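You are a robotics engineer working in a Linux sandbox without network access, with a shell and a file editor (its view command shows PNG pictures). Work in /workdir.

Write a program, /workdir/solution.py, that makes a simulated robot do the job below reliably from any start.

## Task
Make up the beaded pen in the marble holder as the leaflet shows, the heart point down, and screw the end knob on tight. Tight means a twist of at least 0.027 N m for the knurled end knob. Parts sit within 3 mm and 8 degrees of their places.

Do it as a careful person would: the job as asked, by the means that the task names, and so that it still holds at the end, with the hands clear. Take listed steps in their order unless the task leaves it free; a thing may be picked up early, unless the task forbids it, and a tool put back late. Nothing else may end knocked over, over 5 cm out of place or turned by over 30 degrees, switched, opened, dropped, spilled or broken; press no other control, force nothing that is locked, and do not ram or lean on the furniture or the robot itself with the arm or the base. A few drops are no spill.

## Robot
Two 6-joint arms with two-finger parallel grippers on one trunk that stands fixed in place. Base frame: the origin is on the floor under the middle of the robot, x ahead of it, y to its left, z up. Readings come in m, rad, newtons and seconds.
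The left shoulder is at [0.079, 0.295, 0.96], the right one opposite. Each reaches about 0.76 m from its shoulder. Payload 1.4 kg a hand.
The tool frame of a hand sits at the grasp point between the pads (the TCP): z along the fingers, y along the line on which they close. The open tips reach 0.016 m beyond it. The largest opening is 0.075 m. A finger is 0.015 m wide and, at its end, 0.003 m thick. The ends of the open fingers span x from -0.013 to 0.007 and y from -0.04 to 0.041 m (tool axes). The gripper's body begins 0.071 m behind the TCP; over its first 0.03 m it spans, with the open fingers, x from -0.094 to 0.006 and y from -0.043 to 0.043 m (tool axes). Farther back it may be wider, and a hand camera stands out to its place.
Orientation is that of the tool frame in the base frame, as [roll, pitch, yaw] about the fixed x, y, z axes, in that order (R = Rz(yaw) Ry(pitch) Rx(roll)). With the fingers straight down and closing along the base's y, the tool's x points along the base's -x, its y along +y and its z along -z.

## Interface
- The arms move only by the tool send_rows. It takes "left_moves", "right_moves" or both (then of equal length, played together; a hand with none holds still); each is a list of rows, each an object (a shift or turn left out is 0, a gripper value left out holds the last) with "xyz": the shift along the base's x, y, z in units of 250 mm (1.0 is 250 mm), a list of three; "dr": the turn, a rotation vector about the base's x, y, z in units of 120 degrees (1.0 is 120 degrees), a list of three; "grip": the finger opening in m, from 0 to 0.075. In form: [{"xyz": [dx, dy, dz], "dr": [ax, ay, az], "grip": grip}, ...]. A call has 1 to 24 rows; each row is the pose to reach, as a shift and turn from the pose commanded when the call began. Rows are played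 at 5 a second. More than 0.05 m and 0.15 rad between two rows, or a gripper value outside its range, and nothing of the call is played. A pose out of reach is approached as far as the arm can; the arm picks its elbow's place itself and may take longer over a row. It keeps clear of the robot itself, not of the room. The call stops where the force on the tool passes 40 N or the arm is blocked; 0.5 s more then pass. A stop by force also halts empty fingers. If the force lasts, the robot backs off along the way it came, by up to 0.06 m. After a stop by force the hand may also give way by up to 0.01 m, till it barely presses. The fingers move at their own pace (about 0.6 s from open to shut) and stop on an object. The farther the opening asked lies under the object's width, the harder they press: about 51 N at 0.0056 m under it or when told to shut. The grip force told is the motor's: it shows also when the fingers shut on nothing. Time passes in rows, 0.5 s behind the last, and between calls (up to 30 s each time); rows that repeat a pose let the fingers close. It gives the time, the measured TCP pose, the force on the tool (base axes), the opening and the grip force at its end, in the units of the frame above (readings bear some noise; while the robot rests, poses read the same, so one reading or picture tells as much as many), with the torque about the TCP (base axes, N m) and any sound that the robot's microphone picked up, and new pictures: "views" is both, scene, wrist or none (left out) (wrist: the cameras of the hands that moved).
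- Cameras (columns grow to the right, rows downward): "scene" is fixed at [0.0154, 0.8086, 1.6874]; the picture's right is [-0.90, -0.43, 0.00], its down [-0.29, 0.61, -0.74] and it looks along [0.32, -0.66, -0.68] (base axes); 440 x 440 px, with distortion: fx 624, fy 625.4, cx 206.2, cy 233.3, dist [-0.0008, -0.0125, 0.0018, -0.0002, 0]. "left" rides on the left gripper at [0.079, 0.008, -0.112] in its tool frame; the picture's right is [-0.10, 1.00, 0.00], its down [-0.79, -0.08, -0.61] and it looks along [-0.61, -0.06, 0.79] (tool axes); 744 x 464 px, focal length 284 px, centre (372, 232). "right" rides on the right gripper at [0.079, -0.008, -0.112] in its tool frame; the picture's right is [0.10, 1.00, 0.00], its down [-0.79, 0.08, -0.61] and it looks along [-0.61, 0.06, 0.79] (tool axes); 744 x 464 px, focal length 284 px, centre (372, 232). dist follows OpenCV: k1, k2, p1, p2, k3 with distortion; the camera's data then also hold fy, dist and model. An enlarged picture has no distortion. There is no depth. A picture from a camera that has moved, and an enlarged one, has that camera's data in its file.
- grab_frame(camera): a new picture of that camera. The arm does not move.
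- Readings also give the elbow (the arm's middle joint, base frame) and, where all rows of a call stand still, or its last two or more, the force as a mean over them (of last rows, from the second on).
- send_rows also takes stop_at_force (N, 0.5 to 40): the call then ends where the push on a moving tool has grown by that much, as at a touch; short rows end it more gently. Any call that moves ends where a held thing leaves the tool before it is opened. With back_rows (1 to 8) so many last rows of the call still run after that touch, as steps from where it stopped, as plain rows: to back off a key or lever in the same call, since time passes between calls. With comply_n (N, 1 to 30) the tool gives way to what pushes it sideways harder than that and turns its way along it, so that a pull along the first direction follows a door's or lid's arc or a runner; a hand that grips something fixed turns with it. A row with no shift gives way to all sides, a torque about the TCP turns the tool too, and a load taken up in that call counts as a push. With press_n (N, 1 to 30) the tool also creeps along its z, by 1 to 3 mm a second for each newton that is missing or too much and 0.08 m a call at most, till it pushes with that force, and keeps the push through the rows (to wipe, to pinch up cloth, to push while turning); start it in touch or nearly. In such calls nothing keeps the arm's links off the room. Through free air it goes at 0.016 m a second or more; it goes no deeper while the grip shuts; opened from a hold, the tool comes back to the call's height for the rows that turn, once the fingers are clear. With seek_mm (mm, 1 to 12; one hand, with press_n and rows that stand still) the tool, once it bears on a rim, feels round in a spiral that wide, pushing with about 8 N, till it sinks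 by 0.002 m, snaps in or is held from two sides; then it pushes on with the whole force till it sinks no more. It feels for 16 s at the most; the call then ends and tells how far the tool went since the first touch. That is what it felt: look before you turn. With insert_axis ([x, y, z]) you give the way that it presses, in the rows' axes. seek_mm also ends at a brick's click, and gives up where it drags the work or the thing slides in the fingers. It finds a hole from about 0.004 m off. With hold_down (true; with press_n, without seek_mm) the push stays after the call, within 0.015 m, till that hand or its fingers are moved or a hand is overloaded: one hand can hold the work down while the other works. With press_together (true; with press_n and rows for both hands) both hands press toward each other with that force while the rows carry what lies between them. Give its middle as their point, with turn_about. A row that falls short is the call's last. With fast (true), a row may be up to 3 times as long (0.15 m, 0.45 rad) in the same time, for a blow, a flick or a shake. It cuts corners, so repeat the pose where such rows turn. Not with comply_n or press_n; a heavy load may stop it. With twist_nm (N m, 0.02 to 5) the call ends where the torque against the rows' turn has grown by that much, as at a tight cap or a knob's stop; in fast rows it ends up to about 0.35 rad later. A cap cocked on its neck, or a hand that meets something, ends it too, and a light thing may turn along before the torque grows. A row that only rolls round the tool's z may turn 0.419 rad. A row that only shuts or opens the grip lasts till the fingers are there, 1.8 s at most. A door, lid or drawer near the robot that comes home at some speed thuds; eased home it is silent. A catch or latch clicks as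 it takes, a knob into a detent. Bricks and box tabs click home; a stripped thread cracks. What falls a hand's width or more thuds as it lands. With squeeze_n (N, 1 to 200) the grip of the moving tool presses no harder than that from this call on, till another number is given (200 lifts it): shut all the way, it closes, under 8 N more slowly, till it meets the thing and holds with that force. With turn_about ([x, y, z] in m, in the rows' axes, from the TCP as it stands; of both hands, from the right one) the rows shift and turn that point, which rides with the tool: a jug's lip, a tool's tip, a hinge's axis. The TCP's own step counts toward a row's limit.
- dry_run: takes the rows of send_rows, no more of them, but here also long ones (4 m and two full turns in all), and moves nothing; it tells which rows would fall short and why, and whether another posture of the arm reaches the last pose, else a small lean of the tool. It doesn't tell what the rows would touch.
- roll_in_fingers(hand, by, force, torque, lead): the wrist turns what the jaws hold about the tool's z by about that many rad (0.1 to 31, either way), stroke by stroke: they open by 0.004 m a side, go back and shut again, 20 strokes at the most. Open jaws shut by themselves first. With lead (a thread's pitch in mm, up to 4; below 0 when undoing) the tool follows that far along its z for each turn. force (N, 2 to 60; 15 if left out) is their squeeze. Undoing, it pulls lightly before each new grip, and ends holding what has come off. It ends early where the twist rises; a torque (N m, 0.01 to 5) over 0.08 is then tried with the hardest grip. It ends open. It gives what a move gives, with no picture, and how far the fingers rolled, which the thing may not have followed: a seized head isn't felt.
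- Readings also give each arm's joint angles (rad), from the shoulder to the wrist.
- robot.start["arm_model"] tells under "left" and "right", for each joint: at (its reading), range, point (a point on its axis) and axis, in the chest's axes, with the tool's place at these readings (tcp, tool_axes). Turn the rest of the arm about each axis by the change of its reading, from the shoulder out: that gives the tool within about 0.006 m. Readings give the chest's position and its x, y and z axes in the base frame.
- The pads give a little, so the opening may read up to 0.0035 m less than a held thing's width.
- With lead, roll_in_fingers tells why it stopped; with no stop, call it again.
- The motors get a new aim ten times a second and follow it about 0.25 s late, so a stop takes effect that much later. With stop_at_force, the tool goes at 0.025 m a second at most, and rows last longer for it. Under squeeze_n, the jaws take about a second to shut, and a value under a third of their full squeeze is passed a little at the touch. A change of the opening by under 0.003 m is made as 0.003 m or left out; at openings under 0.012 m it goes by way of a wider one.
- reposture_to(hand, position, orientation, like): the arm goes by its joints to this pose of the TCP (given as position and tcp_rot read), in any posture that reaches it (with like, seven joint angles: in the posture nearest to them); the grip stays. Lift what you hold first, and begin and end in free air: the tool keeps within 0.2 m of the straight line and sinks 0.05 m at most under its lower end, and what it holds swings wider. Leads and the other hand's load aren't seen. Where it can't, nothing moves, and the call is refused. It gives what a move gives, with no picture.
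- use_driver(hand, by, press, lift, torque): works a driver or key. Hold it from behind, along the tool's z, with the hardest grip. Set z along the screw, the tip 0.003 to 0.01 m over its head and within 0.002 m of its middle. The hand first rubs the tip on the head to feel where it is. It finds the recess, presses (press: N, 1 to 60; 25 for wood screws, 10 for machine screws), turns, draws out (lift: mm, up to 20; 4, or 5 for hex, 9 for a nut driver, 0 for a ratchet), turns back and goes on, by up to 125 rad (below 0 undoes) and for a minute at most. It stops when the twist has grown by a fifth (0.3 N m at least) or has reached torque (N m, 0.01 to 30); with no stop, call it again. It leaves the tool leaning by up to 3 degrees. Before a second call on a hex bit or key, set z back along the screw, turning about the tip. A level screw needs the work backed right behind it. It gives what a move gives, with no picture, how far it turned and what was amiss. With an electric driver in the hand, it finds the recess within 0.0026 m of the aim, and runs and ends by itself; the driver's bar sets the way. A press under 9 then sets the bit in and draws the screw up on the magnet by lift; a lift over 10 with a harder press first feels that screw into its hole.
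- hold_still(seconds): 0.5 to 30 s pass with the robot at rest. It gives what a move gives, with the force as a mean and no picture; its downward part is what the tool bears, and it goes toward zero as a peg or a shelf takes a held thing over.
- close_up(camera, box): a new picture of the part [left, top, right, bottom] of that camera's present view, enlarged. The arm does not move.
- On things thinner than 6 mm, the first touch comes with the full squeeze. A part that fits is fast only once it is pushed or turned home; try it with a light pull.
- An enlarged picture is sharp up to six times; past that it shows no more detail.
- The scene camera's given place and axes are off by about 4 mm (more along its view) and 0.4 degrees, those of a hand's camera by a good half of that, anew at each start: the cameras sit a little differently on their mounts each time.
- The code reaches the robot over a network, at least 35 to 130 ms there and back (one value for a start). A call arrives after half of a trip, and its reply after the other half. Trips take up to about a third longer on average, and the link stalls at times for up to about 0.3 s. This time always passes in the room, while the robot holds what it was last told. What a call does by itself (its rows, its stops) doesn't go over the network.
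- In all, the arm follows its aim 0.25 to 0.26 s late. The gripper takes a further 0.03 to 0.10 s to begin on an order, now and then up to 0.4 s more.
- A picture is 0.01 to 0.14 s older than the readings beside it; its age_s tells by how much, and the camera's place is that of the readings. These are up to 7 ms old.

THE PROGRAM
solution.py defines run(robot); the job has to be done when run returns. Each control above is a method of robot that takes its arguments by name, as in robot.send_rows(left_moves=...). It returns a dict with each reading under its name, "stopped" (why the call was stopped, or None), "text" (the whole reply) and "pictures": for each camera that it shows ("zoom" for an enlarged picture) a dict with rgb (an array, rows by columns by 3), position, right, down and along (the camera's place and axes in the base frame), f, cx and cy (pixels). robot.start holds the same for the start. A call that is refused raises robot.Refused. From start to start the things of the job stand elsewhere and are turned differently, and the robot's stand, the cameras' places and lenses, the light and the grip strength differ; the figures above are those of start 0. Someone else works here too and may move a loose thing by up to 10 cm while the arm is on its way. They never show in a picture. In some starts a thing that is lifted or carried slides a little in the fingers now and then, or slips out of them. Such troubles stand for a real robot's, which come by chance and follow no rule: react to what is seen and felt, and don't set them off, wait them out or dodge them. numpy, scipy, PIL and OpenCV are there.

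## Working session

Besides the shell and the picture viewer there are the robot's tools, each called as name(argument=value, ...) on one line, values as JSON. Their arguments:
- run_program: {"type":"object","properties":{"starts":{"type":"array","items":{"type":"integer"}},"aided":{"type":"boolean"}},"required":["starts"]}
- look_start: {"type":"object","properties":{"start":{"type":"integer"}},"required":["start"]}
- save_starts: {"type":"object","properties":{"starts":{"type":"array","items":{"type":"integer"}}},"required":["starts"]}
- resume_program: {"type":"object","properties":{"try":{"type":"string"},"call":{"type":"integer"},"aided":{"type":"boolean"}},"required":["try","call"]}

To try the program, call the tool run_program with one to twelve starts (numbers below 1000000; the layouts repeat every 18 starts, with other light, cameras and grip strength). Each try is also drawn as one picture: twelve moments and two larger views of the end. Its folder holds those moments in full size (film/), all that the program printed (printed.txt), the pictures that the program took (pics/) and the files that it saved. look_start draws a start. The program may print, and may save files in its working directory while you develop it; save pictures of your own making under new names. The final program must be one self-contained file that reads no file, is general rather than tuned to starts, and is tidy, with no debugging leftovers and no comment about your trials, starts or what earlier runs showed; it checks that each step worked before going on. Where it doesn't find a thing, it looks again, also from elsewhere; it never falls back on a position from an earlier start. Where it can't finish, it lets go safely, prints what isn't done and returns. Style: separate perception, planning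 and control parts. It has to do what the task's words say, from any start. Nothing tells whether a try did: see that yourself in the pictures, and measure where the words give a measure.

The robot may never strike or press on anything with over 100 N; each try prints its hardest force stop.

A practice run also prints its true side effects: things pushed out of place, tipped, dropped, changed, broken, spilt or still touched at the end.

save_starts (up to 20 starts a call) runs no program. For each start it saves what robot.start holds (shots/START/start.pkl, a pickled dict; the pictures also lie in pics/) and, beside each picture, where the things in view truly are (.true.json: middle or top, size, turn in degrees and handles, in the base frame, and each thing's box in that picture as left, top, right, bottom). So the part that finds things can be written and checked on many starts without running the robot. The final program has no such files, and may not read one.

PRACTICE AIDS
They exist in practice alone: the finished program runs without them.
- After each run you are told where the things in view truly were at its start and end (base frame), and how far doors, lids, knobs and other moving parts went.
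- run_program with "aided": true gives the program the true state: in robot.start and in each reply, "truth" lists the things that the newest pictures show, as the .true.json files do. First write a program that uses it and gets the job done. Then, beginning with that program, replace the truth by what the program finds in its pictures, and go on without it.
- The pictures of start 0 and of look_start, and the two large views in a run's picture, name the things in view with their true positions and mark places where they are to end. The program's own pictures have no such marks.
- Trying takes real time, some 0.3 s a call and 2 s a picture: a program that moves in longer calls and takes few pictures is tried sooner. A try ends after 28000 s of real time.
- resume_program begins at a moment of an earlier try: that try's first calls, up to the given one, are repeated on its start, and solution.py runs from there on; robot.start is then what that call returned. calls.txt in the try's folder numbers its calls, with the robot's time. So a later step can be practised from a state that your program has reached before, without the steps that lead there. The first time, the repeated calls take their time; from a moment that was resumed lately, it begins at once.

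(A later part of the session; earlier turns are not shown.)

```bash
cd /workdir; cat src/40_plan.py src/45_grasp.py
```

```text
# =============================================================================
# Planning: free space, routes and places to look from
# =============================================================================

FULL_OPENING = 0.075
TRAVEL_GAP, ARM_GAP = 0.025, 0.035      # kept from all things when travelling, and on top of that from the other arm
SURROUNDINGS = [Block(box_points(0.28, 1.4, 0, 0)[:4], 0.0, 0.90),          # the robot's own stand
                Wall(np.array([0, 0.62, 0]), np.array([0, -1.0, 0])), Wall(np.array([0, -0.62, 0]), np.array([0, 1.0, 0]))]

# Poses of the left hand from which the table is mapped: x, y, z, and yaw, tilt and lean in degrees.
SURVEY_POSES = ((0.28, 0.36, 1.02, 10, 5, 0), (0.39, 0.34, 0.95, -45, 25, 0), (0.38, 0.24, 1.02, 35, 25, -15),
                (0.28, 0.18, 0.94, -10, 22, 20), (0.39, 0.12, 0.93, 30, 20, 0), (0.37, 0.06, 1.02, -60, 5, -10),
                (0.30, 0.00, 0.96, 0, 5, 0), (0.38, -0.05, 0.98, -30, 30, 15))


def ground(height):
    return Block(np.zeros(2), 10.0, height)


@functools.cache
def hand_spheres(millimetres):
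    """Rows of x, y, z and radius that fill the fingers and their rail, finely at the tips."""
    spheres = []
    for piece, (spacing, radius) in zip(hand_pieces(millimetres / 1000),
                                        2 * [(0.004, 0.0), (0.011, 0.003), (0.025, 0.006)] + [(0.032, 0.008)]):
        corners = piece.reshape(2, 2, 2, 3)
        blends = [np.linspace([1, 0], [0, 1], 1 + int(np.ceil(norm(np.diff(corners, axis=k)).max() / spacing)))
                  for k in range(3)]
        centres = np.einsum("ai,bj,ck,ijkx->abcx", *blends, corners).reshape(-1, 3)
        spheres.append(np.column_stack([centres, np.full(len(centres), radius)]))
    return np.vstack(spheres)


@dataclass(eq=False)
class OtherArm:
    """The other arm as an obstacle."""

    centres: np.ndarray
    radii: np.ndarray

    def gap(self, points, radii=0.0):
        reach = self.radii[:, None] + np.max(radii) + ARM_GAP + FAR
        near = np.all((points > (self.centres - reach).min(0)) & (points < (self.centres + reach).max(0)), -1)
        gaps = np.full(points.shape[:-1], np.inf)
        gaps[near] = (cdist(points[near], self.centres) - self.radii).min(1) - ARM_GAP
        return np.minimum(gaps - radii, FAR)


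class Planner:
    """Finds postures and routes for one arm. A hand is described by its opening and its load, if any."""

    def __init__(self, model):
        self.model = model
        self.base = model.chain.points[0]
        self.mirror = np.sign(self.base[1])
        self.parked = model.joints_for(np.array([0.24, 0.40 * self.mirror, 1.0]), tool_rotation(0, 0))[0]

    def parked_obstacle(self):
        return self.as_obstacle(self.parked)

    def survey_postures(self, lowest, stray):
        """stray, from -1 to 1, shifts and turns all the poses a little."""
        for x, y, z, *angles in SURVEY_POSES:
            yaw, tilt, lean = np.radians(angles) * [self.mirror, 1, self.mirror]
            R = tool_rotation(yaw + 0.15 * stray, tilt) @ rot([lean, 0, 0])
            joints, reached = self.model.joints_for(np.array([x, (y + 0.03 * stray) * self.mirror, max(z, lowest)]), R)
            if reached:
                yield joints

    def postures(self, p, R, seed=None):
        """Joints for tool poses, and a cost that grows as they get awkward and is infinite where they fail."""
        q, reached = self.model.joints_for(p, R, seed)
        limits = self.model.chain.limits
        room = np.minimum(q - limits[:, 0], limits[:, 1] - q).min(-1)
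        strain = np.max([0 * room, (0.28 - room) / 0.22, (0.95 - q[..., 2]) / 0.5, (q[..., 2] - 2.3) / 0.55,
                         (np.abs(q[..., 4] - np.pi / 2) - 0.8) / 0.55], 0)
        return q, np.where(reached & (strain < 1), strain ** 2, np.inf)

    def spheres(self, joints, opening, load=None, coarse=False):
        """Centres and radii of spheres that cover the arm and its load."""
        p, R, points, _ = self.model.forward(np.asarray(joints))
        hand = ([(-0.044, 0, -0.07, 0.07), (-0.012, 0, -0.015, 0.025 + opening / 2)] if coarse
                else hand_spheres(round(1000 * opening)))
        camera = self.model.mount_place + [0.008, 0, -0.008]
        local = [hand, [(-0.044, 0, z, 0.035) for z in (-0.105, -0.135, -0.165, -0.195)],
                 [(*camera, 0.022)], [(x, 0, camera[2], 0.012) for x in (0.005, 0.025, 0.045, 0.062)]]
        if load:
            reach, radius = (ROD_TOP - 0.003, 0.006) if load.kind is BARREL else (0, norm(load.kind.points).max())
            local.append([(*(load.offset + z * load.turn[:, 2]), radius) for z in np.arange(-reach, reach + 1e-3, 0.019)])
        local = np.vstack(local)
        links = [(1, 2, share, 0.05) for share in ((0, 0.25, 0.5, 0.75) if coarse else (0.75,))]
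        links += [(2, 3, share, 0.05) for share in (0, 0.2, 0.4, 0.6, 0.8)] + [(3, 4, share, 0.042) for share in (0, 1)]
        centres = np.stack([(1 - share) * points[..., a, :] + share * points[..., b, :] for a, b, share, _ in links], -2)
        return (np.concatenate([p[..., None, :] + local[:, :3] @ np.swapaxes(R, -1, -2), centres], -2),
                np.r_[local[:, 3], [link[3] for link in links]])

    def as_obstacle(self, joints, opening=FULL_OPENING, load=None):
        """This arm in one or more postures, for the other arm to keep clear of."""
        centres, radii = self.spheres(joints, opening, load, coarse=True)
        return OtherArm(centres.reshape(-1, 3), np.broadcast_to(radii, centres.shape[:-1]).ravel())

    def gap(self, joints, obstacles, opening, load=None):
        """For each posture, how far the arm stays from the obstacles."""
        centres, radii = self.spheres(joints, opening, load)
        return np.min([thing.gap(centres, radii).min(-1) for thing in obstacles], 0).clip(None, FAR)

    def stations(self):
        """A stock of easy postures over the table, with their camera's place and axes."""
        x, y, z, yaw, tilt = np.random.default_rng(0).uniform([0.18, -0.45, 0.82, -1.3, -0.1],
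                                                              [0.62, 0.50, 1.08, 1.3, 1.2], (12000, 5)).T
        p = np.column_stack([x, y, z])
        R = tool_rotation(heading(p - self.base) + yaw, tilt)
        q, cost = self.postures(p, R)
        return (q[cost < 0.4], *self.model.camera(p[cost < 0.4], R[cost < 0.4]))

    def route(self, start, goal, obstacles, opening, load=None):
        """Postures between which the joints can run straight from start to goal, or None."""
        ends = np.array([start, goal])
        end_places, end_turns = self.model.pose(ends)
        end_gaps = self.gap(ends, obstacles, opening, load)

        def clear(joints):
            from_ends = norm(self.model.pose(joints)[0][:, None] - end_places)
            needed = (end_gaps - 0.003 + 0.2 * from_ends).min(1).clip(None, TRAVEL_GAP)
            return self.gap(joints, obstacles, opening, load) >= needed

        def passable(a, b):
            return clear(np.linspace(a, b, 3 + int(np.abs(b - a).max() / 0.03))).all()

        if passable(start, goal):
            return [goal]
        vias = [self.parked]
        for q, p, R in zip(ends, end_places, end_turns):
            up, back = combinations_of([0.04, 0.09, 0.16], [0.0, 0.05, 0.12])
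            lifted, cost = self.postures(p + up[:, None] * UP + back[:, None] * level(heading(self.base - p)),
                                         np.broadcast_to(R, (len(up), 3, 3)), q)
            vias += list(lifted[np.isfinite(cost)])
        stock = self.stations[0]
        vias = np.vstack([vias, stock[np.argsort(cdist(stock, ends).sum(1))[:800:16]]])
        nodes = np.vstack([ends, vias[clear(vias)]])
        places = self.model.pose(nodes)[0]
        lengths, checked = cdist(places, places) + 0.1 * cdist(nodes, nodes) + 0.08, {}
        while len(checked) < 250:
            total, before = dijkstra(lengths, indices=1, return_predecessors=True)
            if np.isinf(total[0]):
                break
            way = [0]
            while way[-1] != 1:
                way.append(before[way[-1]])
            for a, b in zip(way, way[1:]):
                if (a, b) not in checked:
                    checked[a, b] = passable(nodes[a], nodes[b])
                if not checked[a, b]:
                    lengths[a, b] = lengths[b, a] = np.inf
                    break
            else:
                return list(nodes[way[1:]])
        return None

    def outlooks(self, target, screens):
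        """Stations whose camera sees the target past the fingers and the screens, and its offset from the target."""
        joints, places, axes = self.stations
        right, down, depth = np.einsum("ni,nij->jn", target - places, axes)
        framed = (depth > 0.13) & (np.abs(right) < 0.8 * depth) & (np.abs(down + 0.45 * depth) < 0.17 * depth)
        joints, offsets = joints[framed], places[framed] - target
        line = target + np.linspace(0.1, 0.9, 33)[:, None, None] * offsets
        free = np.min([thing.gap(line).min(0) for thing in screens], 0) > 0.005
        return joints[free], offsets[free]

    def viewpoints(self, target, now, earlier, obstacles, screens, opening, load=None):
        """Postures for a close look at the target, best first, well off the earlier cameras' lines of sight."""
        joints, offsets = self.outlooks(target, screens)
        steepness = angle_between(offsets, UP) - np.radians(50 if earlier else 25)
        cost = 6 * np.abs(norm(offsets) - 0.2) + np.abs(steepness) + 0.12 * norm(joints - now)
        for place in earlier:
            cost += 3 * np.maximum(np.radians(50) - angle_between(offsets, place - target), 0)
        order = np.argsort(cost)[:40]
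        return [joints[k] for k in order if self.gap(joints[k], obstacles, opening, load) > TRAVEL_GAP]

    def watchpoints(self, target, part, worker_view, now, obstacles, screens):
        """Postures from which a part in the other hand and the target below it show best across that hand's view."""
        joints, offsets = self.outlooks(target, screens)
        across = np.abs(np.sin(heading(offsets) - heading(worker_view.place - target)))
        steep = np.maximum(np.radians(55) - angle_between(offsets, UP), 0)
        merit = across / np.maximum(norm(offsets), 0.25) * np.exp(-steep - 0.05 * norm(joints - now))
        order = np.argsort(-merit)[:150]
        order = order[self.gap(joints[order], obstacles, FULL_OPENING) > TRAVEL_GAP][:30]
        below = target + turned_solid([(4, 0), (4, -30)], 6)
        for k in order:
            view = View(self.model, joints[k], FULL_OPENING, None, worker_view.hands[0])
            sideways = unit((view.project(part.p + 0.001 * np.cross(offsets[k], UP)) - view.project(part.p)))
            facing = np.concatenate([[0.0]] + [normals @ sideways for *_, normals in
                                               outline(view, part.kind.pieces, part.p, part.R)])
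            sides = np.sqrt([np.sum(facing.clip(0) ** 2), np.sum(facing.clip(None, 0) ** 2), 0.3 * len(facing)])
            merit[k] *= sides.sum() * np.mean(~hidden(view, below, hand_solids(view))) ** 2
        return [joints[k] for k in sorted(order, key=lambda k: -merit[k]) if merit[k] > 0]
# =============================================================================
# Planning: grasps, and where a held part goes
# =============================================================================

STANDOFF = 0.04         # the last stretch before a grasp or a release is straight down
HOVER = 0.010           # between a part and the pen or the holder while it is lined up
INSERTION = 0.026       # of the barrel into the socket before it is let go
FIRST_TURN = np.radians(30)     # of the knob before it is let go
PAD_DEPTHS = np.array([0.010, 0.0115, 0.0127, 0.0138, 0.0147, 0.0154])
FLIP = rot([np.pi, 0, 0])


@dataclass(eq=False)
class Grasp:
    planner: Planner
    load: Load
    flip: np.ndarray        # from the part's frame as it was found to its frame as it is held
    opening: float
    cost: float

    def tool_pose(self, part):
        return self.load.tool_pose(part.p, part.R @ self.flip)

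    def load_at(self, part, p, opening):
        """What the hand holds after shutting to that opening at that place."""
        planned_p, R = self.tool_pose(part)
        load = replace(self.load, offset=self.load.offset + (planned_p - p) @ R * [1, 0, 1])
        if not -0.0045 < opening - load.width < 0.002:
            raise Setback(f"the fingers have not got the {part.kind.name} properly")
        if part.kind is BARREL and (opening < 0.0103) != (load.width < 0.0103):     # flats for corners, or the reverse
            load.turn, load.width = load.turn @ spin(np.pi / 6), 0.0215 - load.width
        return load


def pad_point(R, height, opening):
    """Where to take a point at that height over a surface, as deep between the pads as the tips allow; or None."""
    lean = np.clip(-R[2, 0] / np.sin(np.radians(25)), -1, 1)
    for depth in PAD_DEPTHS:
        pad = np.array([0.001 + 0.45 * lean * (depth - 0.007), 0, depth])
        if height + ((fingertips(opening) - pad) @ R[2]).min() > 0.0008:
            return pad
    return None


def holds_for_pen(part):
    """Ways to hold a part with the jaws across its bore, as (flip, tool rotation, point, width, drawback)."""
    kind = part.kind
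    grips, tilts, flips = combinations_of(kind.grips, kind.tilts, [np.eye(3), FLIP][:1 + kind.reversible])
    R = part.R @ flips @ tool_rotation(np.radians(grips[:, 0]), np.radians(tilts))
    drawbacks = grips[:, 3] + 0.6 * R[:, 2, 1] ** 2 + ((tilts - (68 if kind is BARREL else 25)) / 50) ** 2
    return zip(flips, R, part.p + grips[:, 2:3] * part.axis, grips[:, 1], drawbacks)


def loose_holds(part):
    """Ways to hold a part with level jaws, good enough to move it elsewhere on the table."""
    upright = part.axis[2] > 0.9
    steps = np.arange(0, 360, 15 if part.kind.is_ball or upright and part.kind is not HEART else 90)
    for yaw, tilt in zip(*combinations_of(np.radians(steps), np.radians([-15, 0, 15, 30, 40, 47]))):
        R = tool_rotation(heading(part.R[:, 1]) + yaw, tilt)
        width, endwise = np.ptp(part.points @ R[:, 1]), not part.kind.is_ball and abs(R[:, 1] @ part.axis) > 0.5
        if width > 0.04:
            continue
        for aside in (0, -0.003, 0.003) if endwise else (0,):
            point = part.at(0 if endwise else part.kind.grips[0][2]) + aside * np.cross(R[:, 1], UP)
            yield np.eye(3), R, point, width, 0.3 * endwise + 100 * abs(aside)


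def candidate_grasps(planner, part, holds, floor):
    """Each hold whose fingertips stay above the floor, with roomy and with snug jaws, cheapest first."""
    grasps = []
    for flip, R, point, width, drawback in holds:
        if R[2, 2] > -0.55 or abs(R[2, 1]) > 0.55:
            continue
        swerve = abs(wrap(np.arctan2(-R[0, 1], R[1, 1]) - heading(point - planner.base)))
        for spare, snugness in ((0.012, 0.0), (0.006, 0.25)):
            pad = pad_point(R, point[2] - floor, width + spare)
            if pad is not None and swerve < 2.3:
                load = Load(part.kind, pad + (part.p - point) @ R, R.T @ part.R @ flip, width, R)
                cost = drawback + snugness + 30 * (pad[2] - PAD_DEPTHS[0]) + 0.15 * swerve
                grasps.append(Grasp(planner, load, flip, round(width + spare, 3), cost))
    return sorted(grasps, key=lambda grasp: grasp.cost)


def find_grasps(planner, scene, part, holds, other_arm, onward_cost=lambda load: 0.0, worst=np.inf):
    """The cheapest holds that the arm can take without touching anything else, best first."""
    support = scene.support(part)
    if support and part.kind is BARREL:
        floor, sunk = part.foot - REST_BED, 0.0
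    else:       # the map is taken to be out by as much as the part's foot is off its support
        floor, sunk = part.foot, (support.top if support else scene.table) - part.foot
    around = scene.obstacles(without=(part, support)) + SURROUNDINGS + [other_arm]
    lifts = (sunk + np.array([0, 0.3, 1]) * STANDOFF)[:, None, None] * UP
    waiting, found = candidate_grasps(planner, part, holds, floor), []
    while waiting and waiting[0].cost < min([worst] + [grasp.cost for grasp in found]):
        batch, waiting = waiting[:48], waiting[48:]
        p, R = map(np.array, zip(*(grasp.tool_pose(part) for grasp in batch)))
        joints, strain = planner.postures(p + lifts, R)
        for opening in {grasp.opening for grasp in batch}:
            chosen = np.flatnonzero(np.isfinite(strain.max(0)) & [grasp.opening == opening for grasp in batch])
            if len(chosen):
                gaps = planner.gap(joints[:, chosen], around, opening).min(0)
                clear = (gaps > 0.001) & (planner.gap(joints[0, chosen], [ground(floor + sunk)], opening) > 0)
                for k, gap in zip(chosen[clear], gaps[clear]):
                    cost = batch[k].cost + strain[:, k].max() + 1.5 * max(1 - gap / 0.009, 0) ** 2
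                    if cost < worst and np.isfinite(onward_cost(batch[k].load)):
                        found.append(replace(batch[k], cost=cost + onward_cost(batch[k].load)))
    return sorted(found, key=lambda grasp: grasp.cost)


def target_of(scene, kind, count):
    """Where a part goes on: the point that its lower end has to pass, and how far past that it is carried."""
    if kind is BARREL:
        return scene.holder, INSERTION
    return scene.pen.at(ROD_TOP), 0.002 if kind is KNOB else ROD_TOP - stack_top(count) - 0.003


def plan_delivery(planner, scene, load, count, other_arm):
    """The cost and the part's rotation of the best way to bring a load to the pen or the holder."""
    kind = load.kind
    target, travel = target_of(scene, kind, count)
    turns = spin(scene.socket_yaw + np.arange(6) * np.pi / 3 if kind is BARREL else np.radians(np.arange(0, 360, 10)))
    heights = kind.height / 2 + np.array([HOVER + 0.02, 0, -travel])
    p, R = load.tool_pose(target + heights[:, None, None] * UP, turns)
    joints, strain = planner.postures(p, R)
    costs = strain.max(0) + 0.3 * np.abs(wrap(heading(np.cross(R[:, :, 1], UP)) - heading(target - planner.base)))
    chosen = np.flatnonzero(np.isfinite(costs))
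    if len(chosen):
        around = scene.obstacles(without=(scene.pen,)) + SURROUNDINGS + [ground(scene.table), other_arm]
        gap = planner.gap(joints[:, chosen], around, load.width + 0.012).min(0)
        costs[chosen] += np.where(gap > 0.004, np.maximum(1 - gap / 0.02, 0) ** 2, np.inf)
    if kind is KNOB:
        costs = np.maximum(costs, np.roll(costs, round(np.degrees(FIRST_TURN) / 10)))
    return costs.min(), turns[costs.argmin()]


def free_spots(scene):
    """Places on the bare table, among the known things and well clear of each."""
    known = [np.atleast_2d(block.corners)[:, :2] for block in scene.blocks if block.top < scene.table + HOLDER_HEIGHT]
    known += [point[:2] for point in [scene.holder] + scene.soundings + [p.p for p in scene.parts if p.identified]]
    hull = cv2.convexHull(np.vstack(known).astype(np.float32))[:, 0]
    room = ndimage.distance_transform_edt(scene.bare)[::10, ::10] * CELL
    spots = GRID[::10, ::10][room > 0.025]
    spots = np.column_stack([spots, np.full(len(spots), scene.table + 0.002)])
    apart = np.min([thing.gap(spots) for thing in scene.obstacles()], 0)
    return spots[(apart > 0.03) & (Block(hull.astype(float), 0.015, 0.0).aside(spots) < 0)]


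def plan_put_downs(planner, scene, load, other_arm):
    """Ways to set a load down on the table as it lay, or a round bead in any steady way: (cost, tool pose, part)."""
    spots, turns = free_spots(scene), spin(np.radians(np.arange(0, 360, 30))) @ load.picked_with
    if load.kind.is_ball:
        turns = np.vstack([turns, tool_rotation(*combinations_of(np.radians(np.arange(-150, 181, 30)),
                                                                 np.radians([-25, -10, 10, 30, 45])))])
        slope = np.abs(turns[:, 2] @ load.turn[:, 2])
        turns = turns[(slope > np.cos(np.radians(14))) | (slope < np.cos(np.radians(60)))]
    if not len(spots) or not len(turns):
        return []
    spots, R = combinations_of(spots[np.argsort(norm(spots[:, :2] - [0.42, 0.05]))[:60:2]], turns)
    lowest = np.vstack([load.offset + load.kind.points @ load.turn.T, fingertips(load.width + 0.008)])
    p = spots - apply(R, load.offset)
    p[:, 2] = scene.table - (R[:, 2] @ lowest.T).min(1)
    joints, strain = planner.postures(np.array([p + 0.002 * UP, p + STANDOFF * UP]), R)
    chosen = np.flatnonzero(np.isfinite(strain.max(0)))
    if not len(chosen):
        return []
    gap = planner.gap(joints[:, chosen], scene.obstacles() + SURROUNDINGS + [other_arm], load.width + 0.012, load).min(0)
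    under = planner.gap(joints[0, chosen], [ground(scene.table)], load.width + 0.008)
    ways = []
    for k in chosen[(gap > 0.008) & (under > 0)]:
        part = load.part(p[k], R[k])
        if load.kind.is_ball:
            part.R = np.eye(3) if abs(part.axis[2]) > 0.9 else lying_along(part.axis * np.sign(part.axis[2] + 1e-9))
        cost = strain[:, k].max() + 3 * norm(spots[k, :2] - [0.42, 0.05]) + 0.5 * load.kind.is_ball * (part.axis[2] < 0.9)
        ways.append((cost, (p[k] + (scene.table_at(p[k]) - scene.table) * UP, R[k]), part))
    return sorted(ways, key=lambda way: way[0])


class FetchPlan:
    """Works out which arm takes a part and how, and whether the part must first be moved to a better place."""

    DETOUR = 1.2        # the cost of setting a part down and taking it again

    def __init__(self, planners, scene, count):
        self.scene, self.count, self.deliveries = scene, count, {}
        self.arms = [(one, other.parked_obstacle) for one, other in (planners, planners[::-1])]

    def delivery_cost(self, planner, other_arm, load):
        key = (planner, *np.round(load.turn[:, 2], 2), round(load.width, 4))
        if key not in self.deliveries:
            self.deliveries[key] = plan_delivery(planner, self.scene, load, self.count, other_arm)[0]
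        return self.deliveries[key]

    def direct(self, scene, part):
        """The cost and the grasp of the best way straight to the pen."""
        best = (np.inf, None)
        for planner, other_arm in sorted(self.arms, key=lambda arm: norm(arm[0].base - part.p)):
            onward = functools.partial(self.delivery_cost, planner, other_arm)
            for grasp in find_grasps(planner, scene, part, holds_for_pen(part), other_arm, onward, best[0])[:1]:
                best = min(best, (grasp.cost, grasp), key=lambda way: way[0])
        return best

    def detours(self, scene, part):
        """Some ways by way of a free spot, as (cost, grasp, tool pose at the spot). The part is taken in that scene."""
        emptied = replace(self.scene, parts=[other for other in self.scene.parts if other is not part])
        for planner, other_arm in self.arms:
            grasps = find_grasps(planner, scene, part, loose_holds(part), other_arm)
            for grasp in grasps[:12:3] if part.kind.is_ball else grasps[:1]:
                tried = set()
                for cost, pose, moved in plan_put_downs(planner, emptied, grasp.load, other_arm):
                    way = (*np.round(1.6 * moved.axis), *np.round(moved.p[:2] / 0.12))
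                    if way not in tried and len(tried) < (4 if part.kind.is_ball else 14):
                        tried.add(way)
                        yield self.DETOUR + 0.5 * (grasp.cost + cost) + self.direct(emptied, moved)[0], grasp, pose

    def best(self, part, may_detour):
        """The grasp, and the tool pose at which to set the part down if it cannot go straight to the pen."""
        cost, grasp = self.direct(self.scene, part)
        ways = [(cost, grasp, None)]
        if cost > self.DETOUR + 0.8 and (may_detour or grasp is None):
            ways += self.detours(self.scene, part)
        cost, grasp, pose = min(ways, key=lambda way: way[0])
        if np.isinf(cost):
            raise Setback(f"there is no way to take the {part.kind.name}")
        return grasp, pose


def plan_clearing(planners, scene, part):
    """The grasp and the put-down pose for a part that the standing pen would make hard to take; else None."""
    later = replace(scene, pen=standing_pen(scene.holder))
    plan = FetchPlan(planners, later, BEADS.index(part.kind) if part.kind in BEADS else len(BEADS))
    cost = plan.direct(later, part)[0]
    if cost < plan.DETOUR + 0.8:
        return None
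    return min([(cost, None)] + [(cost, way) for cost, *way in plan.detours(scene, part)], key=lambda way: way[0])[1]


def plan_strokes(planner, scene, other_arm):
    """The best clockwise sweep for turning the knob: its cost, the tool's rotations along it, and the pad point."""
    around = scene.obstacles(without=(scene.pen,)) + SURROUNDINGS + [ground(scene.table), other_arm]
    knob = scene.pen.at(KNOB_SEAT + KNOB.grips[0][2])
    yaws = heading(knob - planner.base) + np.radians(np.arange(110, -111, -10))
    best = (np.inf, None, None)
    for tilt in np.radians([10, 20, 30, 40, 50, 60]):
        R = tool_rotation(yaws, tilt)
        pad = pad_point(R[0], 0.0065, 0.014)
        joints, strain = planner.postures(knob - R @ pad, R)
        strain[planner.gap(joints, around, 0.03) < 0.015] = np.inf
        for steps in range(4, 11):
            for first in range(len(yaws) - steps):
                cost = strain[first:first + steps + 1].max() + 6 / steps + 0.5 * tilt + 0.01 * abs(first + steps / 2 - 11)
                if cost < best[0]:
                    best = (cost, R[first:first + steps + 1], pad)
    return best
```

```bash
cd /workdir; cat src/30_fit.py src/35_locate.py; cat dev/devrun.py dev/rec.py dev/ed.py
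```

```text
# =============================================================================
# Perception: fitting a part's outline
# =============================================================================

CHROMAS = {"purple": (0.20, -0.38), "green": (-0.36, 0.22), "red": (1.0, -0.22), "pink": (0.45, -0.15),
           "wood": (0.25, 0.40)}


def chroma(rgb):
    """Log ratios red to green and green to blue, which shading leaves alone."""
    logs = np.log(np.asarray(rgb, np.float32) + 10)
    return logs[..., :2] - logs[..., 1:]


def likeness(view, colour):
    """For each pixel, from 0 to 1, how much it has the colour."""
    if colour not in view.cache:
        warm, yellow = np.moveaxis(chroma(view.rgb) - view.model.white, -1, 0)
        if colour == "gold":
            value = (yellow - 0.33 - 1.5 * np.maximum(np.abs(warm - 0.22) - 0.15, 0)) / 0.35
        else:
            x, y = np.array(CHROMAS[colour]) / np.sum(np.square(CHROMAS[colour]))
            along, across = x * warm + y * yellow, np.abs(x * yellow - y * warm)
            value = (along - 1.2 * np.maximum(across - 0.15, 0) - 0.2) / 0.5
            if colour == "pink":
                value = np.minimum(value, (2.0 - along) / 0.4)
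        view.cache[colour] = np.clip(value, 0, 1).astype(np.float32)
    return view.cache[colour]


def hidden(view, points, solids):
    """Whether one of the convex solids, given by their face planes, lies between the camera and each point."""
    covered = np.zeros(len(points), bool)
    for planes in solids:
        start = planes[:, :3] @ view.place + planes[:, 3]
        rate = (points - view.place) @ planes[:, :3].T
        crossing = -start / np.where(np.abs(rate) < 1e-9, 1e-9, rate)
        enters = np.where(rate < 0, crossing, 0).max(1)
        leaves = np.where(rate >= 0, crossing, 1).min(1)
        covered |= np.maximum(enters, 0) < np.minimum(leaves, 1)
    return covered


def hand_solids(view):
    """Face planes of the hands as they stood when the picture was taken, a little enlarged."""
    if "hands" not in view.cache:
        view.cache["hands"] = [ConvexHull(p + piece @ R.T).equations - [0, 0, 0, margin]
                               for (p, R, opening), margin in zip(view.hands, (0.0007, 0.0015))
                               for piece in hand_pieces(opening)]
    return view.cache["hands"]


def outline(view, pieces, p, R):
    """Samples along the visible outline of each piece: colour, points, pixels and outward normals.

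    A piece without a colour only hides others.
    """
    placed = [p + points @ R.T for _, points in pieces]
    distances = [norm(points.mean(0) - view.place) for points in placed]
    rims = []
    for points in placed:
        pixels = view.project(points)
        order = cv2.convexHull(pixels.astype(np.float32), returnPoints=False).ravel()
        sides = np.roll(pixels[order], -1, 0) - pixels[order]
        rims.append((points[order], pixels[order], sides, unit(sides[:, ::-1] * [1, -1])))
    samples = []
    for k, ((colour, _), (corners, pixels, sides, normals)) in enumerate(zip(pieces, rims)):
        if colour is None:
            continue
        ends = np.r_[0, np.cumsum(norm(sides))]
        count = int(np.clip(ends[-1] / 4, 24, 500))
        at = (np.arange(count) + 0.5) / count * ends[-1]
        side = np.clip(np.searchsorted(ends, at) - 1, 0, len(sides) - 1)
        share = ((at - ends[side]) / np.maximum(np.diff(ends)[side], 1e-9))[:, None]
        points = corners[side] + share * (np.roll(corners, -1, 0) - corners)[side]
        seen = view.project(points)
        keep = view.inside(seen, 3) & (view.depth(points) > 0.03)
        for other, (_, other_pixels, _, other_normals) in enumerate(rims):
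            if other != k and (pieces[other][0] == colour or distances[other] < distances[k]):
                keep &= (seen @ other_normals.T - np.sum(other_pixels * other_normals, 1)).max(1) > 1.0
        keep[keep] = ~hidden(view, points[keep], hand_solids(view))
        if keep.any():
            samples.append((colour, points[keep], seen[keep], normals[side][keep]))
    return samples


def find_steps(view, image, pixels, normals, reach, window):
    """Along each normal: how far off the image falls most clearly, and by how much. Lengths are in pixels."""
    step = max(0.5, min(reach, window) / 6)
    half, span = int(np.ceil(reach / step)), max(2, int(round(window / step)))
    offsets = (np.arange(-half - span, half + span) + 0.5) * step
    values = view.sample(image, pixels[:, None] + offsets[:, None] * normals[:, None])
    sums = np.hstack([np.zeros((len(values), 1)), np.cumsum(values, 1)])
    falls = (2 * sums[:, span:-span] - sums[:, :-2 * span] - sums[:, 2 * span:]) / span
    places = np.arange(-half, half + 1) * step
    best = np.clip(np.argmax(falls * (1 - 0.4 * (places / places[-1]) ** 2), 1), 1, 2 * half - 1)
    before, peak, after = (falls[np.arange(len(falls)), best + k] for k in (-1, 0, 1))
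    between = np.clip(0.5 * (after - before) / np.maximum(2 * peak - before - after, 1e-3), -1, 1)
    return places[best] + between * step, peak


def best_shift(view, pieces, p, R, reach):
    """The displacement in pixels, within about reach metres, at which the outline finds most of its colour edge."""
    scale = view.f / max(view.depth(p), 0.05)
    steps = np.arange(-reach, reach + 1e-6, 0.0005) * scale
    shifts = np.stack(np.meshgrid(steps, steps), -1).reshape(-1, 1, 2)
    scores, count = np.zeros(len(shifts)), 0
    for colour, _, pixels, normals in outline(view, pieces, p, R):
        image = cv2.GaussianBlur(likeness(view, colour), None, 0.0003 * scale)
        every = max(1, len(pixels) // 40)
        inner, outer = (view.sample(image, shifts + (pixels + side * 0.0006 * scale * normals)[::every])
                        for side in (-1, 1))
        scores += every * np.clip(inner - 2 * outer, -0.2, 0.5).sum(1)
        count += len(pixels)
    return shifts[np.argmax(scores - 0.04 * count * (norm(shifts[:, 0]) / steps[-1]) ** 2), 0]


@dataclass
class Fit:
    p: np.ndarray
    R: np.ndarray
    support: float          # share of the visible outline that the pictures bear out
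    supports: list          # the same for each picture
    shifts: np.ndarray      # pixels by which each picture is found to be displaced


def spread_about(axes, shift, turn):
    """Information matrix of a pose that is known to these shifts and turns along the given axes."""
    weights = [axes @ np.diag(np.broadcast_to(spread, 3) ** -2.0) @ axes.T for spread in (shift, turn)]
    return np.block([[weights[0], np.zeros((3, 3))], [np.zeros((3, 3)), weights[1]]])


def fit_outline(pieces, views, p, R, prior, reach=0.006, slack=0.001):
    """Move a guessed pose till the part's outline lies on its colour edges in all the pictures.

    prior is the guess's information matrix. Each picture may be displaced by about slack, and blur and shading
    may make the part look a little fatter or leaner in it.
    """
    guess_p, guess_R = p, R
    scales = np.array([view.f / max(view.depth(p), 0.05) for view in views])
    flaws = np.array([(*best_shift(view, pieces, p, R, reach), 0.0) for view in views])     # shift and swell, in pixels
    spreads = np.column_stack([slack * scales, slack * scales, 0.0002 * scales])
    for search in (0.002, 0.002, 0.0016, 0.0012, 0.001, 0.0008, 0.0008):
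        normal = np.diag(np.r_[np.zeros(6), spreads.ravel() ** -2.0])
        normal[:6, :6] = prior
        pull = -normal @ np.r_[p - guess_p, rotvec(R @ guess_R.T), flaws.ravel()]
        agreeing, seen = np.zeros(len(views)), np.zeros(len(views))
        for k, (view, scale) in enumerate(zip(views, scales)):
            for colour, points, pixels, normals in outline(view, pieces, p, R):
                misses, falls = find_steps(view, likeness(view, colour), pixels + flaws[k, :2] + flaws[k, 2] * normals,
                                           normals, max(search * scale, 2.5), max(0.0008 * scale, 1.5))
                local = (points - view.place) @ view.axes
                along = np.column_stack([normals, -np.sum(normals * local[:, :2], 1) / local[:, 2]])
                along = along @ view.axes.T * view.f / local[:, 2:]
                slopes = np.zeros((len(points), len(pull)))
                slopes[:, :6] = np.hstack([along, np.cross(points - p, along)])
                slopes[:, 6 + 3 * k:8 + 3 * k], slopes[:, 8 + 3 * k] = normals, 1.0
                tolerance = max(0.3 * search * scale, 1.0)
                weights = np.clip((falls - 0.15) / 0.4, 0, 1) / (1 + (misses / tolerance) ** 2) ** 2
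                weights /= 5 * max(0.00015 * scale, 0.8) ** 2
                normal += (slopes.T * weights) @ slopes
                pull += slopes.T @ (weights * misses)
                agreeing[k] += np.sum((falls > 0.25) & (np.abs(misses) < max(0.0005 * scale, 1.3)))
                seen[k] += len(points)
        change = np.linalg.solve(normal, pull)
        p, R, flaws = p + change[:3], rot(change[3:6]) @ R, flaws + change[6:].reshape(-1, 3)
        flaws[:, 2] = np.clip(flaws[:, 2], -2 * spreads[:, 2], 2 * spreads[:, 2])
    supports = agreeing / np.maximum(seen, 12)
    support = float(np.average(supports, weights=np.minimum(seen, 30) + 1e-6))
    return Fit(p, R, support, list(supports), flaws[:, :2])
# =============================================================================
# Perception: exact poses from enlarged pictures
# =============================================================================

FOUND = 0.45        # share of its outline that has to show for a part to count as seen


def shade(view, point, metres):
    """The picture's brightness on a log scale, smoothed over that much at the point's distance."""
    grey = np.log(view.rgb.mean(2, dtype=np.float32) + 10)
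    return cv2.GaussianBlur(grey, None, max(metres * view.f / view.depth(point), 0.5))


def find_bore(views, centre):
    """The direction of a round bead's bore, from the dark mouths that show and those that fail to."""
    k = np.arange(2500) + 0.5
    axes = level(k * 2.399963) * np.sqrt(1 - (k / len(k)) ** 2)[:, None] + (k / len(k))[:, None] * UP
    first = unit(np.cross(axes, [0.6, 0.8, 0.0]))
    angles = np.arange(10)[:, None] * np.pi / 5
    around = np.cos(angles) * first[:, None] + np.sin(angles) * np.cross(axes, first)[:, None]
    scores = np.zeros(len(axes))
    for view in views:
        toward, image = unit(view.place - centre), shade(view, centre, 0.0003)
        facing = axes @ toward
        ends = (axes * np.sign(facing)[:, None])[:, None]
        mouth = view.sample(image, view.project(centre + 0.006 * ends + 0.0011 * around)).mean(1)
        rim = view.sample(image, view.project(centre + 0.007 * ends + 0.0033 * around))
        contrast = np.clip(np.percentile(rim, 25, axis=1) - mouth, 0, 1.2)
        scores += np.clip((np.abs(facing) - 0.2) / 0.35, 0, 1) * (contrast - 0.15)
    weights = np.maximum(scores - scores.max() + 0.1, 0) * (np.abs(axes @ axes[scores.argmax()]) > 0.97)
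    axis = np.linalg.eigh((axes.T * weights) @ axes)[1][:, -1]
    return axis * np.sign(axis[2] + 1e-9)


def lying_along(axis):
    """A part's frame with its bore along the axis and its y level."""
    return spin(heading(axis)) @ rot([0, angle_between(axis, UP), 0])


def resting_guesses(sighting):
    """Each part that has the sighted colour, in each way in which it may lie."""
    if sighting.kind is BARREL:
        turned = [spin(end + nudge) @ sighting.R for end in (0, np.pi) for nudge in (-0.09, 0, 0.09)]
        return [(Part(BARREL, sighting.p - PINK_MIDDLE * R[:, 2], R), 0.05) for R in turned]
    return [(Part(kind, sighting.p, spin(np.radians(yaw)) @ rot(turn)), 0.2 if period else 0.001)
            for kind in (PURPLE, GREEN, HEART, SPACER, KNOB) if kind.colour == sighting.kind.colour
            for turn, period in kind.rests for yaw in range(0, period or 1, 30)]


def identify(views, sighting):
    """The part that enlarged pictures from different sides show at a sighted place, or None."""
    best, best_score = None, FOUND
    for guess, yaw_spread in resting_guesses(sighting):
        prior = spread_about(np.eye(3), 0.006, [0.015, 0.015, yaw_spread])
        fit = fit_outline(guess.kind.pieces, views, guess.p, guess.R, prior, reach=0.010, slack=0.0005)
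        score = fit.support + 0.03 * (guess.axis[2] > 0.99)
        if score > best_score and min(fit.supports) > 0.6 * FOUND:
            best, best_score = (guess, fit), score
    if best is None:
        return None
    guess, fit = best
    R = spin(heading((fit.R @ guess.R.T)[:, 0])) @ guess.R
    if guess.kind.is_ball:
        axis = find_bore([view.shifted(shift) for view, shift in zip(views, fit.shifts)], fit.p)
        R = np.eye(3) if axis[2] > np.cos(np.radians(25)) else lying_along(axis)
    return Part(guess.kind, fit.p, R, True)


def relocate(views, part):
    """A resting part's pose as the last picture shows it, with the earlier ones for depth; None if it is gone."""
    turning = not part.kind.is_ball and (part.axis[2] < 0.99 or part.kind is HEART)
    prior = spread_about(np.eye(3), 0.004, [0.002, 0.002, 0.05 if turning else 0.002])
    slack = [0.0007 if view.model is views[-1].model else 0.002 for view in views[:-1]] + [0.0001]
    fit = fit_outline(part.kind.pieces, views, part.p, part.R, prior, slack=slack)
    return replace(part, p=fit.p, R=fit.R) if fit.supports[-1] > FOUND else None


def socket_in(view, guess):
    """The ray to the socket's mouth and the heading of one of its flats, or None if it does not show."""
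    def shifts_within(reach, step):
        steps = np.arange(-reach, reach + 1e-6, step) * view.f / view.depth(guess)
        return np.stack(np.meshgrid(steps, steps), -1).reshape(-1, 1, 2)

    def values(points, shifts):
        return view.sample(image, view.project(guess + points.reshape(-1, 3)) + shifts)

    image, shifts = shade(view, guess, 0.0002), shifts_within(0.012, 0.0005)
    disc, ring = turned_solid([(1.5, -1.5), (3.5, -1.5)], 12), turned_solid([(9, 0), (11, 0)], 12)
    darkness = np.median(values(ring, shifts), 1) - values(disc, shifts).mean(1)
    if darkness.max() < 0.45:
        return None
    shifts, image = shifts[darkness.argmax()] + shifts_within(0.002, 0.0002), np.exp(image / 2)
    yaws, scores = np.radians(np.arange(0, 60, 2)), []
    for yaw in yaws:
        out, along = (level(yaw + start + np.arange(6) * np.pi / 3)[:, None] for start in (0, np.pi / 2))
        edges = np.array([apothem * (out + np.linspace(-0.45, 0.45, 6)[:, None] * along) + z * UP
                          for apothem, z in ((0.00525, -0.00155), (0.0068, 0.0))])
        steps = values(edges + 0.0003 * out, shifts) - values(edges - 0.0003 * out, shifts)
        scores.append(np.sqrt(np.abs(steps.reshape(len(shifts), 12, -1).mean(2))).sum(1))
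    k, j = np.unravel_index(np.argmax(scores), (len(yaws), len(shifts)))
    return view.ray(view.project(guess) + shifts[j, 0]), yaws[k]


def locate_socket(views, guess):
    """The socket's mouth and the heading of one of its flats, or None."""
    seen = [socket_in(view, guess) for view in views]
    if any(item is None for item in seen):
        return None
    rays, yaws = map(np.array, zip(*seen))
    return nearest_point(np.array([view.place for view in views]), rays), np.angle(np.exp(6j * yaws).sum()) / 6


def relocate_socket(views, guess):
    """The socket's mouth from flat views, in which its heading is hard to tell."""
    socket = locate_socket(views, guess)
    if socket is None or norm(socket[0] - guess) > 0.008:
        raise Setback("the holder is not where it stood")
    return socket[0]


def locate_load(views, load):
    """The held part, from the holding hand's picture and then the watching one's, and the pictures made to agree."""
    own, kind = views[0], load.kind
    part, pieces = load.part(own.tcp, own.tool), kind.pieces
    if kind.soft:
        squash = np.eye(3) - max(0.0, 1 - own.opening / load.width) * np.outer(load.turn[1], load.turn[1])
        pieces = tuple((colour, points @ squash) for colour, points in pieces)
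    prior = spread_about(own.tool, [0.002, 0.0007, 0.002], 0.002 if kind.is_ball else [0.015, 0.04, 0.015])
    fit = fit_outline(pieces, views, part.p, part.R, prior, reach=0.007, slack=[0.0002, 0.002])
    if fit.supports[0] < 0.7 * FOUND:
        raise Setback(f"the {kind.name} does not show between the fingers")
    return replace(part, p=fit.p, R=fit.R), [view.shifted(shift) for view, shift in zip(views, fit.shifts)]


def locate_pen(views, pen, count, before=None, slack=0.00005):
    """The standing pen with so many beads on, and the pictures made to agree. before is a part that hides some of it."""
    pieces = pen_pieces(count) + (((None, (before.points - pen.p) @ pen.R),) if before else ())
    prior = spread_about(np.eye(3), 0.004, [0.025, 0.025, 0.002])
    fit = fit_outline(pieces, views, pen.p, pen.R, prior, reach=0.008, slack=slack)
    if min(fit.supports) < 0.6 * FOUND:
        raise Setback("the pen is not where it stood")
    return replace(pen, p=fit.p, R=fit.R), [view.shifted(shift) for view, shift in zip(views, fit.shifts)]


def height_on_pen(views, pen, kind, expected):
    """How high in the barrel's frame a part of this kind sits on the rod, if it is near that height; else None."""
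    prior = spread_about(pen.R, [0.0007, 0.0007, 0.004], [0.02, 0.02, 0.2 if kind is HEART else 0.002])
    fits = [fit_outline(kind.pieces, views, pen.at(expected), pen.R @ spin(np.radians(yaw)), prior, 0.005, 0.0003)
            for yaw in range(0, kind.rests[0][1] or 1, 30)]
    fit = max(fits, key=lambda fit: fit.support)
    offset = (fit.p - pen.p) @ pen.R
    return offset[2] if fit.support > FOUND and norm(offset[:2]) < 0.002 else None
"""dev wrapper: logs, saved views, checkpoints"""
from harness import *
import traceback
np.set_printoptions(precision=1,suppress=True,linewidth=200)
LOG=[None];T0=time.time()
def log(*a):
    if LOG[0] is None: LOG[0]=open('log.txt','w')
    print('[%d]'%COUNT[0],*[__import__('re').sub(r'array|np.float64|\.0(?=\D)','',str(round(x,2) if isinstance(x,float) else x)).replace('  ',' ') for x in a],file=LOG[0],flush=True)
def mm(v): return np.round(np.asarray(v,float)*1000,1)
def dg(v): return np.round(np.degrees(v),1)
def keep(v):
    w=copy.copy(v);w.rgb=None;w.cache={};v.n=w.n=COUNT[0]
    os.makedirs('v',exist_ok=True);pickle.dump((w,dict(TRUTH)),open('v/%d.pkl'%COUNT[0],'wb'))
    cv2.imwrite('v/%d.png'%COUNT[0],v.rgb[...,::-1],[cv2.IMWRITE_PNG_COMPRESSION,1])
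def wrap_fn(owner,name,after=None,before=None):
    f=getattr(owner,name)
    @functools.wraps(f)
    def g(*a,**k):
        if before: before(*a,**k)
        r=f(*a,**k)
        if after: after(r,*a,**k)
        return r
    setattr(owner,name,g)
KN={'purple bead':PURPLE,'gold spacer':SPACER,'heart bead':HEART,'green bead':GREEN,'knurled end knob':KNOB,'pen barrel':BARREL}
NK={v.name:k for k,v in KN.items()}
def truth_of(kind,p):
    ts=TRUTH.get(NK[kind.name])
    if not ts: return ''
    t=min(ts,key=lambda t:norm(np.array(t['centre'])-p))
    return 'T-off %s yaw %s tilt %s'%(mm(p-np.array(t['centre'])),t['yaw'],t['tilt'])
def pd(p): return 'None' if p is None else '%s %s ax%s yaw%d %s'%(p.kind.name,mm(p.p),dg(p.axis[:2]) if p.axis[2]>0.9 else 'lying %d/%d'%(dg(heading(p.axis)),dg(np.arcsin(p.axis[2]))),dg(heading(p.R[:,0])),truth_of(p.kind,p.p))
def gd(g):
    R=g.load.picked_with;u=g.load.turn[:,2]
    return '%s yaw%4d tilt%3d lean%3d hold%3d w%4.1f o%2d gz%.1f c%.2f'%(g.planner.model.side[0],np.degrees(heading(np.cross(R[:,1],UP))),np.degrees(np.arctan2(-R[2,0],-R[2,2])),np.degrees(np.arcsin(R[2,1])),np.degrees(np.arctan2(-u[0],-u[2])),g.load.width*1000,g.opening*1000,g.load.offset[2]*1000,g.cost)
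FITS=[];CALLS=[]
def ns(views): return [getattr(v,'n',None) for v in views]
def record(name):
    def b(views,*a,**k):
        FITS.clear();os.makedirs('c',exist_ok=True)
        vs=[]
        for v in views: w=copy.copy(v);w.rgb=None;w.cache={};vs.append(w)
        pickle.dump((vs,a,k,dict(TRUTH)),open('c/%d_%s_%d.pkl'%(COUNT[0],name,len(CALLS)),'wb'));CALLS.append(name)
    return b
def sup(): return np.round(max(FITS,key=lambda f:f.support).supports,2).tolist() if FITS else None
def kind_reduce(k): return (getattr,(sys.modules['lib'].KINDS_,k.name))
class _K: pass
def _kind(name): return [k for k in KN.values() if k.name==name][0]
Kind.__reduce__=lambda k:(_kind,(k.name,))
SENDS=[]
def install():
    def bs(a,aims,grip=None,**o): a._b=(a.motors.copy(),a.joints.copy(),a.aim.copy(),a.lag.state.copy())
    wrap_fn(Arm,'send',lambda r,a,aims,grip=None,**o:SENDS.append((COUNT[0],a.side,*a._b,np.array(aims),a.motors.copy(),a.joints.copy(),grip,o,getattr(a,'_path',None))) or setattr(a,'_path',None),bs)
    wrap_fn(Arm,'follow',None,lambda a,path,free=True,**o:setattr(a,'_path',(np.array(path),free)))
    wrap_fn(Arm,'zoom',lambda v,*a,**k:keep(v));wrap_fn(Arm,'look',lambda v,*a,**k:keep(v))
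    wrap_fn(lib,'fit_outline',lambda f,*a,**k:FITS.append(f))
    wrap_fn(lib,'calibrate',lambda r,*a:log('calib %.2f'%r))
    wrap_fn(lib,'read_scene',lambda s,*a:log('scene table',mm(s.table),'holder',mm(s.holder),'pen',bool(s.pen),'walls',len(s.walls),'blocks',len(s.blocks),[(p.kind.name[:3],*mm(p.p).astype(int).tolist()) for p in s.parts]),record('read_scene'))
    wrap_fn(lib,'identify',lambda p,V,s:log('identify',ns(V),s.kind.name,mm(s.p),'->',pd(p),sup()),record('identify'))
    wrap_fn(lib,'relocate',lambda p,V,s:log(' relocate',ns(V),p and mm(p.p-s.p),pd(p),sup()),record('relocate'))
    wrap_fn(lib,'locate_socket',lambda r,V,g:log(' socket',ns(V),r and (mm(r[0]),mm(r[0]-g),dg(r[1])),[(t['centre'],t['yaw']) for t in TRUTH.get('marble pen holder',[])]),record('locate_socket'))
    wrap_fn(lib,'locate_load',lambda r,V,l:log('  load',ns(V),'off',mm((r[0].p-V[0].tcp)@V[0].tool),pd(r[0]),sup(),FITS[-1].shifts.ravel()),record('locate_load'))
    wrap_fn(lib,'locate_pen',lambda r,V,*a,**k:log('  pen',ns(V),pd(r[0]),sup()),record('locate_pen'))
    wrap_fn(lib,'height_on_pen',lambda r,V,pen,K,e:log('  height',K.name,r and mm(r),'expected',mm(e),sup()),record('height_on_pen'))
    wrap_fn(Job,'pick',lambda a,j,g,p:log('picked opening',mm(a.opening)),lambda j,g,p:log('PICK',p.kind.name,gd(g)))
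    wrap_fn(Arm,'shut',lambda r,a,s:log('  shut',s,mm(a.opening),'at',mm(a.pose[0])))
    wrap_fn(Job,'put_down',None,lambda j,a,pose=None:log('PUT DOWN',pose and mm(pose[0])))
    wrap_fn(Job,'measure',lambda r,j,w:log(' => across, along',mm(r)))
    wrap_fn(Crew,'post_watcher',lambda r,c,w,t,l:log(' watcher dist',mm(norm(w.partner.view().place-t)),'elev',90-dg(angle_between(w.partner.view().place-t,UP)),'az diff',dg(wrap(heading(w.partner.view().place-t)-heading(w.view().place-t))),'worker yaw',dg(heading(np.cross(w.pose[1][:,1],UP)))))
    wrap_fn(Screwing,'stroke',lambda r,s,R,sq,**k:log(' stroke',sq,k,r,'yaw',dg(heading(np.cross(s.arm.pose[1][:,1],UP)))))
    wrap_fn(Screwing,'run',None,lambda s:log('SCREW',s.arm.side,dg(heading(np.cross(s.first[:,1],UP))),dg(heading(np.cross(s.last[:,1],UP))),'tilt',dg(np.arccos(-s.first[2,2]))))
    def cp(j,*a):
        log('---- step',j.placed,'real %ds'%(time.time()-T0),'cpu %ds'%time.process_time())
        for V in j.views.values():
            for v in V: v.cache={}
        pickle.dump((j,dict(TRUTH),COUNT[0]),open('cp%d.pkl'%COUNT[0],'wb'))
    wrap_fn(Job,'fetch',None,cp);wrap_fn(Job,'deliver',None,cp)
    wrap_fn(Screwing,'__init__',None,lambda s,c:cp(JOB[0]))
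    f=Setback.__init__
    def init(e,*a): f(e,*a);log('SETBACK',*a)
    Setback.__init__=init
JOB=[None]
def go(robot,resume=None,setbacks=3):
    lib.MOST_SETBACKS=setbacks
    install();r=attach(robot)
    try:
        if resume:
            j=JOB[0]=restore(resume);skip=[Crew.withdraw,Job.take_stock]
            def once(o,n):
                f=getattr(o,n)
                def g(*a): setattr(o,n,f)
                setattr(o,n,g)
            once(Crew,'withdraw');once(Job,'take_stock')
        else: j=JOB[0]=Job(r)
        j.run()
    except Exception:
        log(traceback.format_exc());print(traceback.format_exc()[-1500:])
    pickle.dump(SENDS,open('sends.pkl','wb'))
    log('END real %ds'%(time.time()-T0),'cpu %ds'%time.process_time())
from devrun import *
import glob
def run_dir(r): return glob.glob('/workdir/runs/%03d_*'%int(r))[0]
def fill(d,v):
    for dd in [d]+sorted(glob.glob('/workdir/runs/*_'+d.split('_')[-1]),reverse=True):
        f=dd+'/v/%d.png'%v.n
        if os.path.exists(f) and dd<=d: v.rgb=cv2.imread(f)[...,::-1].copy();return v
def view(r,n):
    d=run_dir(r);v,T=pickle.load(open(d+'/v/%d.pkl'%n,'rb'));return fill(d,v),T
def call(r,n,name):
    d=run_dir(r);f=sorted(glob.glob(d+'/c/%d_%s_*.pkl'%(n,name)),key=lambda f:int(f.split('_')[-1][:-4]))[0]
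    V,a,k,T=pickle.load(open(f,'rb'));return [fill(d,v) for v in V],a,k,T
def calls(r,name):
    return sorted({int(os.path.basename(f).split('_')[0]) for f in glob.glob(run_dir(r)+'/c/*_%s_*.pkl'%name)})
def over(v,items,like=None):
    im=None
    for pieces,p,R in items: im=draw(v,pieces,p,R,im=im,like=like)
    if im is None: im=v.rgb[...,::-1].copy()
    im=up(im);cv2.putText(im,str(v.n),(4,14),0,0.5,(0,255,255));return im
if __name__=='__main__':
    r=sys.argv[1];ims=[]
    for a in sys.argv[2:]:
        n,name=(a.split(':')+['view'])[:2];n=int(n)
        if name=='view': ims.append(over(view(r,n)[0],[]));continue
        if name=='load':
            V,a,k,T=call(r,n,'locate_load');p,V=locate_load(V,*a);ims+=[over(v,[(p.kind.pieces,p.p,p.R)]) for v in V]
        if name=='pen':
            V,a,k,T=call(r,n,'locate_pen');p,V=locate_pen(V,*a,**k);ims+=[over(v,[(pen_pieces(a[1]),p.p,p.R)]) for v in V]
        if name in('id','re'):
            V,a,k,T=call(r,n,'identify' if name=='id' else 'relocate');p=(identify if name=='id' else relocate)(V,*a) or a[0];ims+=[over(v,[(p.kind.pieces,p.p,p.R)]) for v in (V if name=='id' else V[-1:])]
    sheet(ims,scale=float(os.environ.get('S',1)),cols=int(os.environ.get('C',2)))
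def sub(f,a,b,n=1):
    f='/workdir/src/'+f if '/' not in f else f
    s=open(f).read();assert s.count(a)>=1,(f,a);open(f,'w').write(s.replace(a,b) if n==0 else s.replace(a,b,n))
def between(f,a,b,new):
    f='/workdir/src/'+f if '/' not in f else f
    s=open(f).read();i=s.index(a);j=len(s) if b is None else s.index(b,i);open(f,'w').write(s[:i]+new+s[j:])
```

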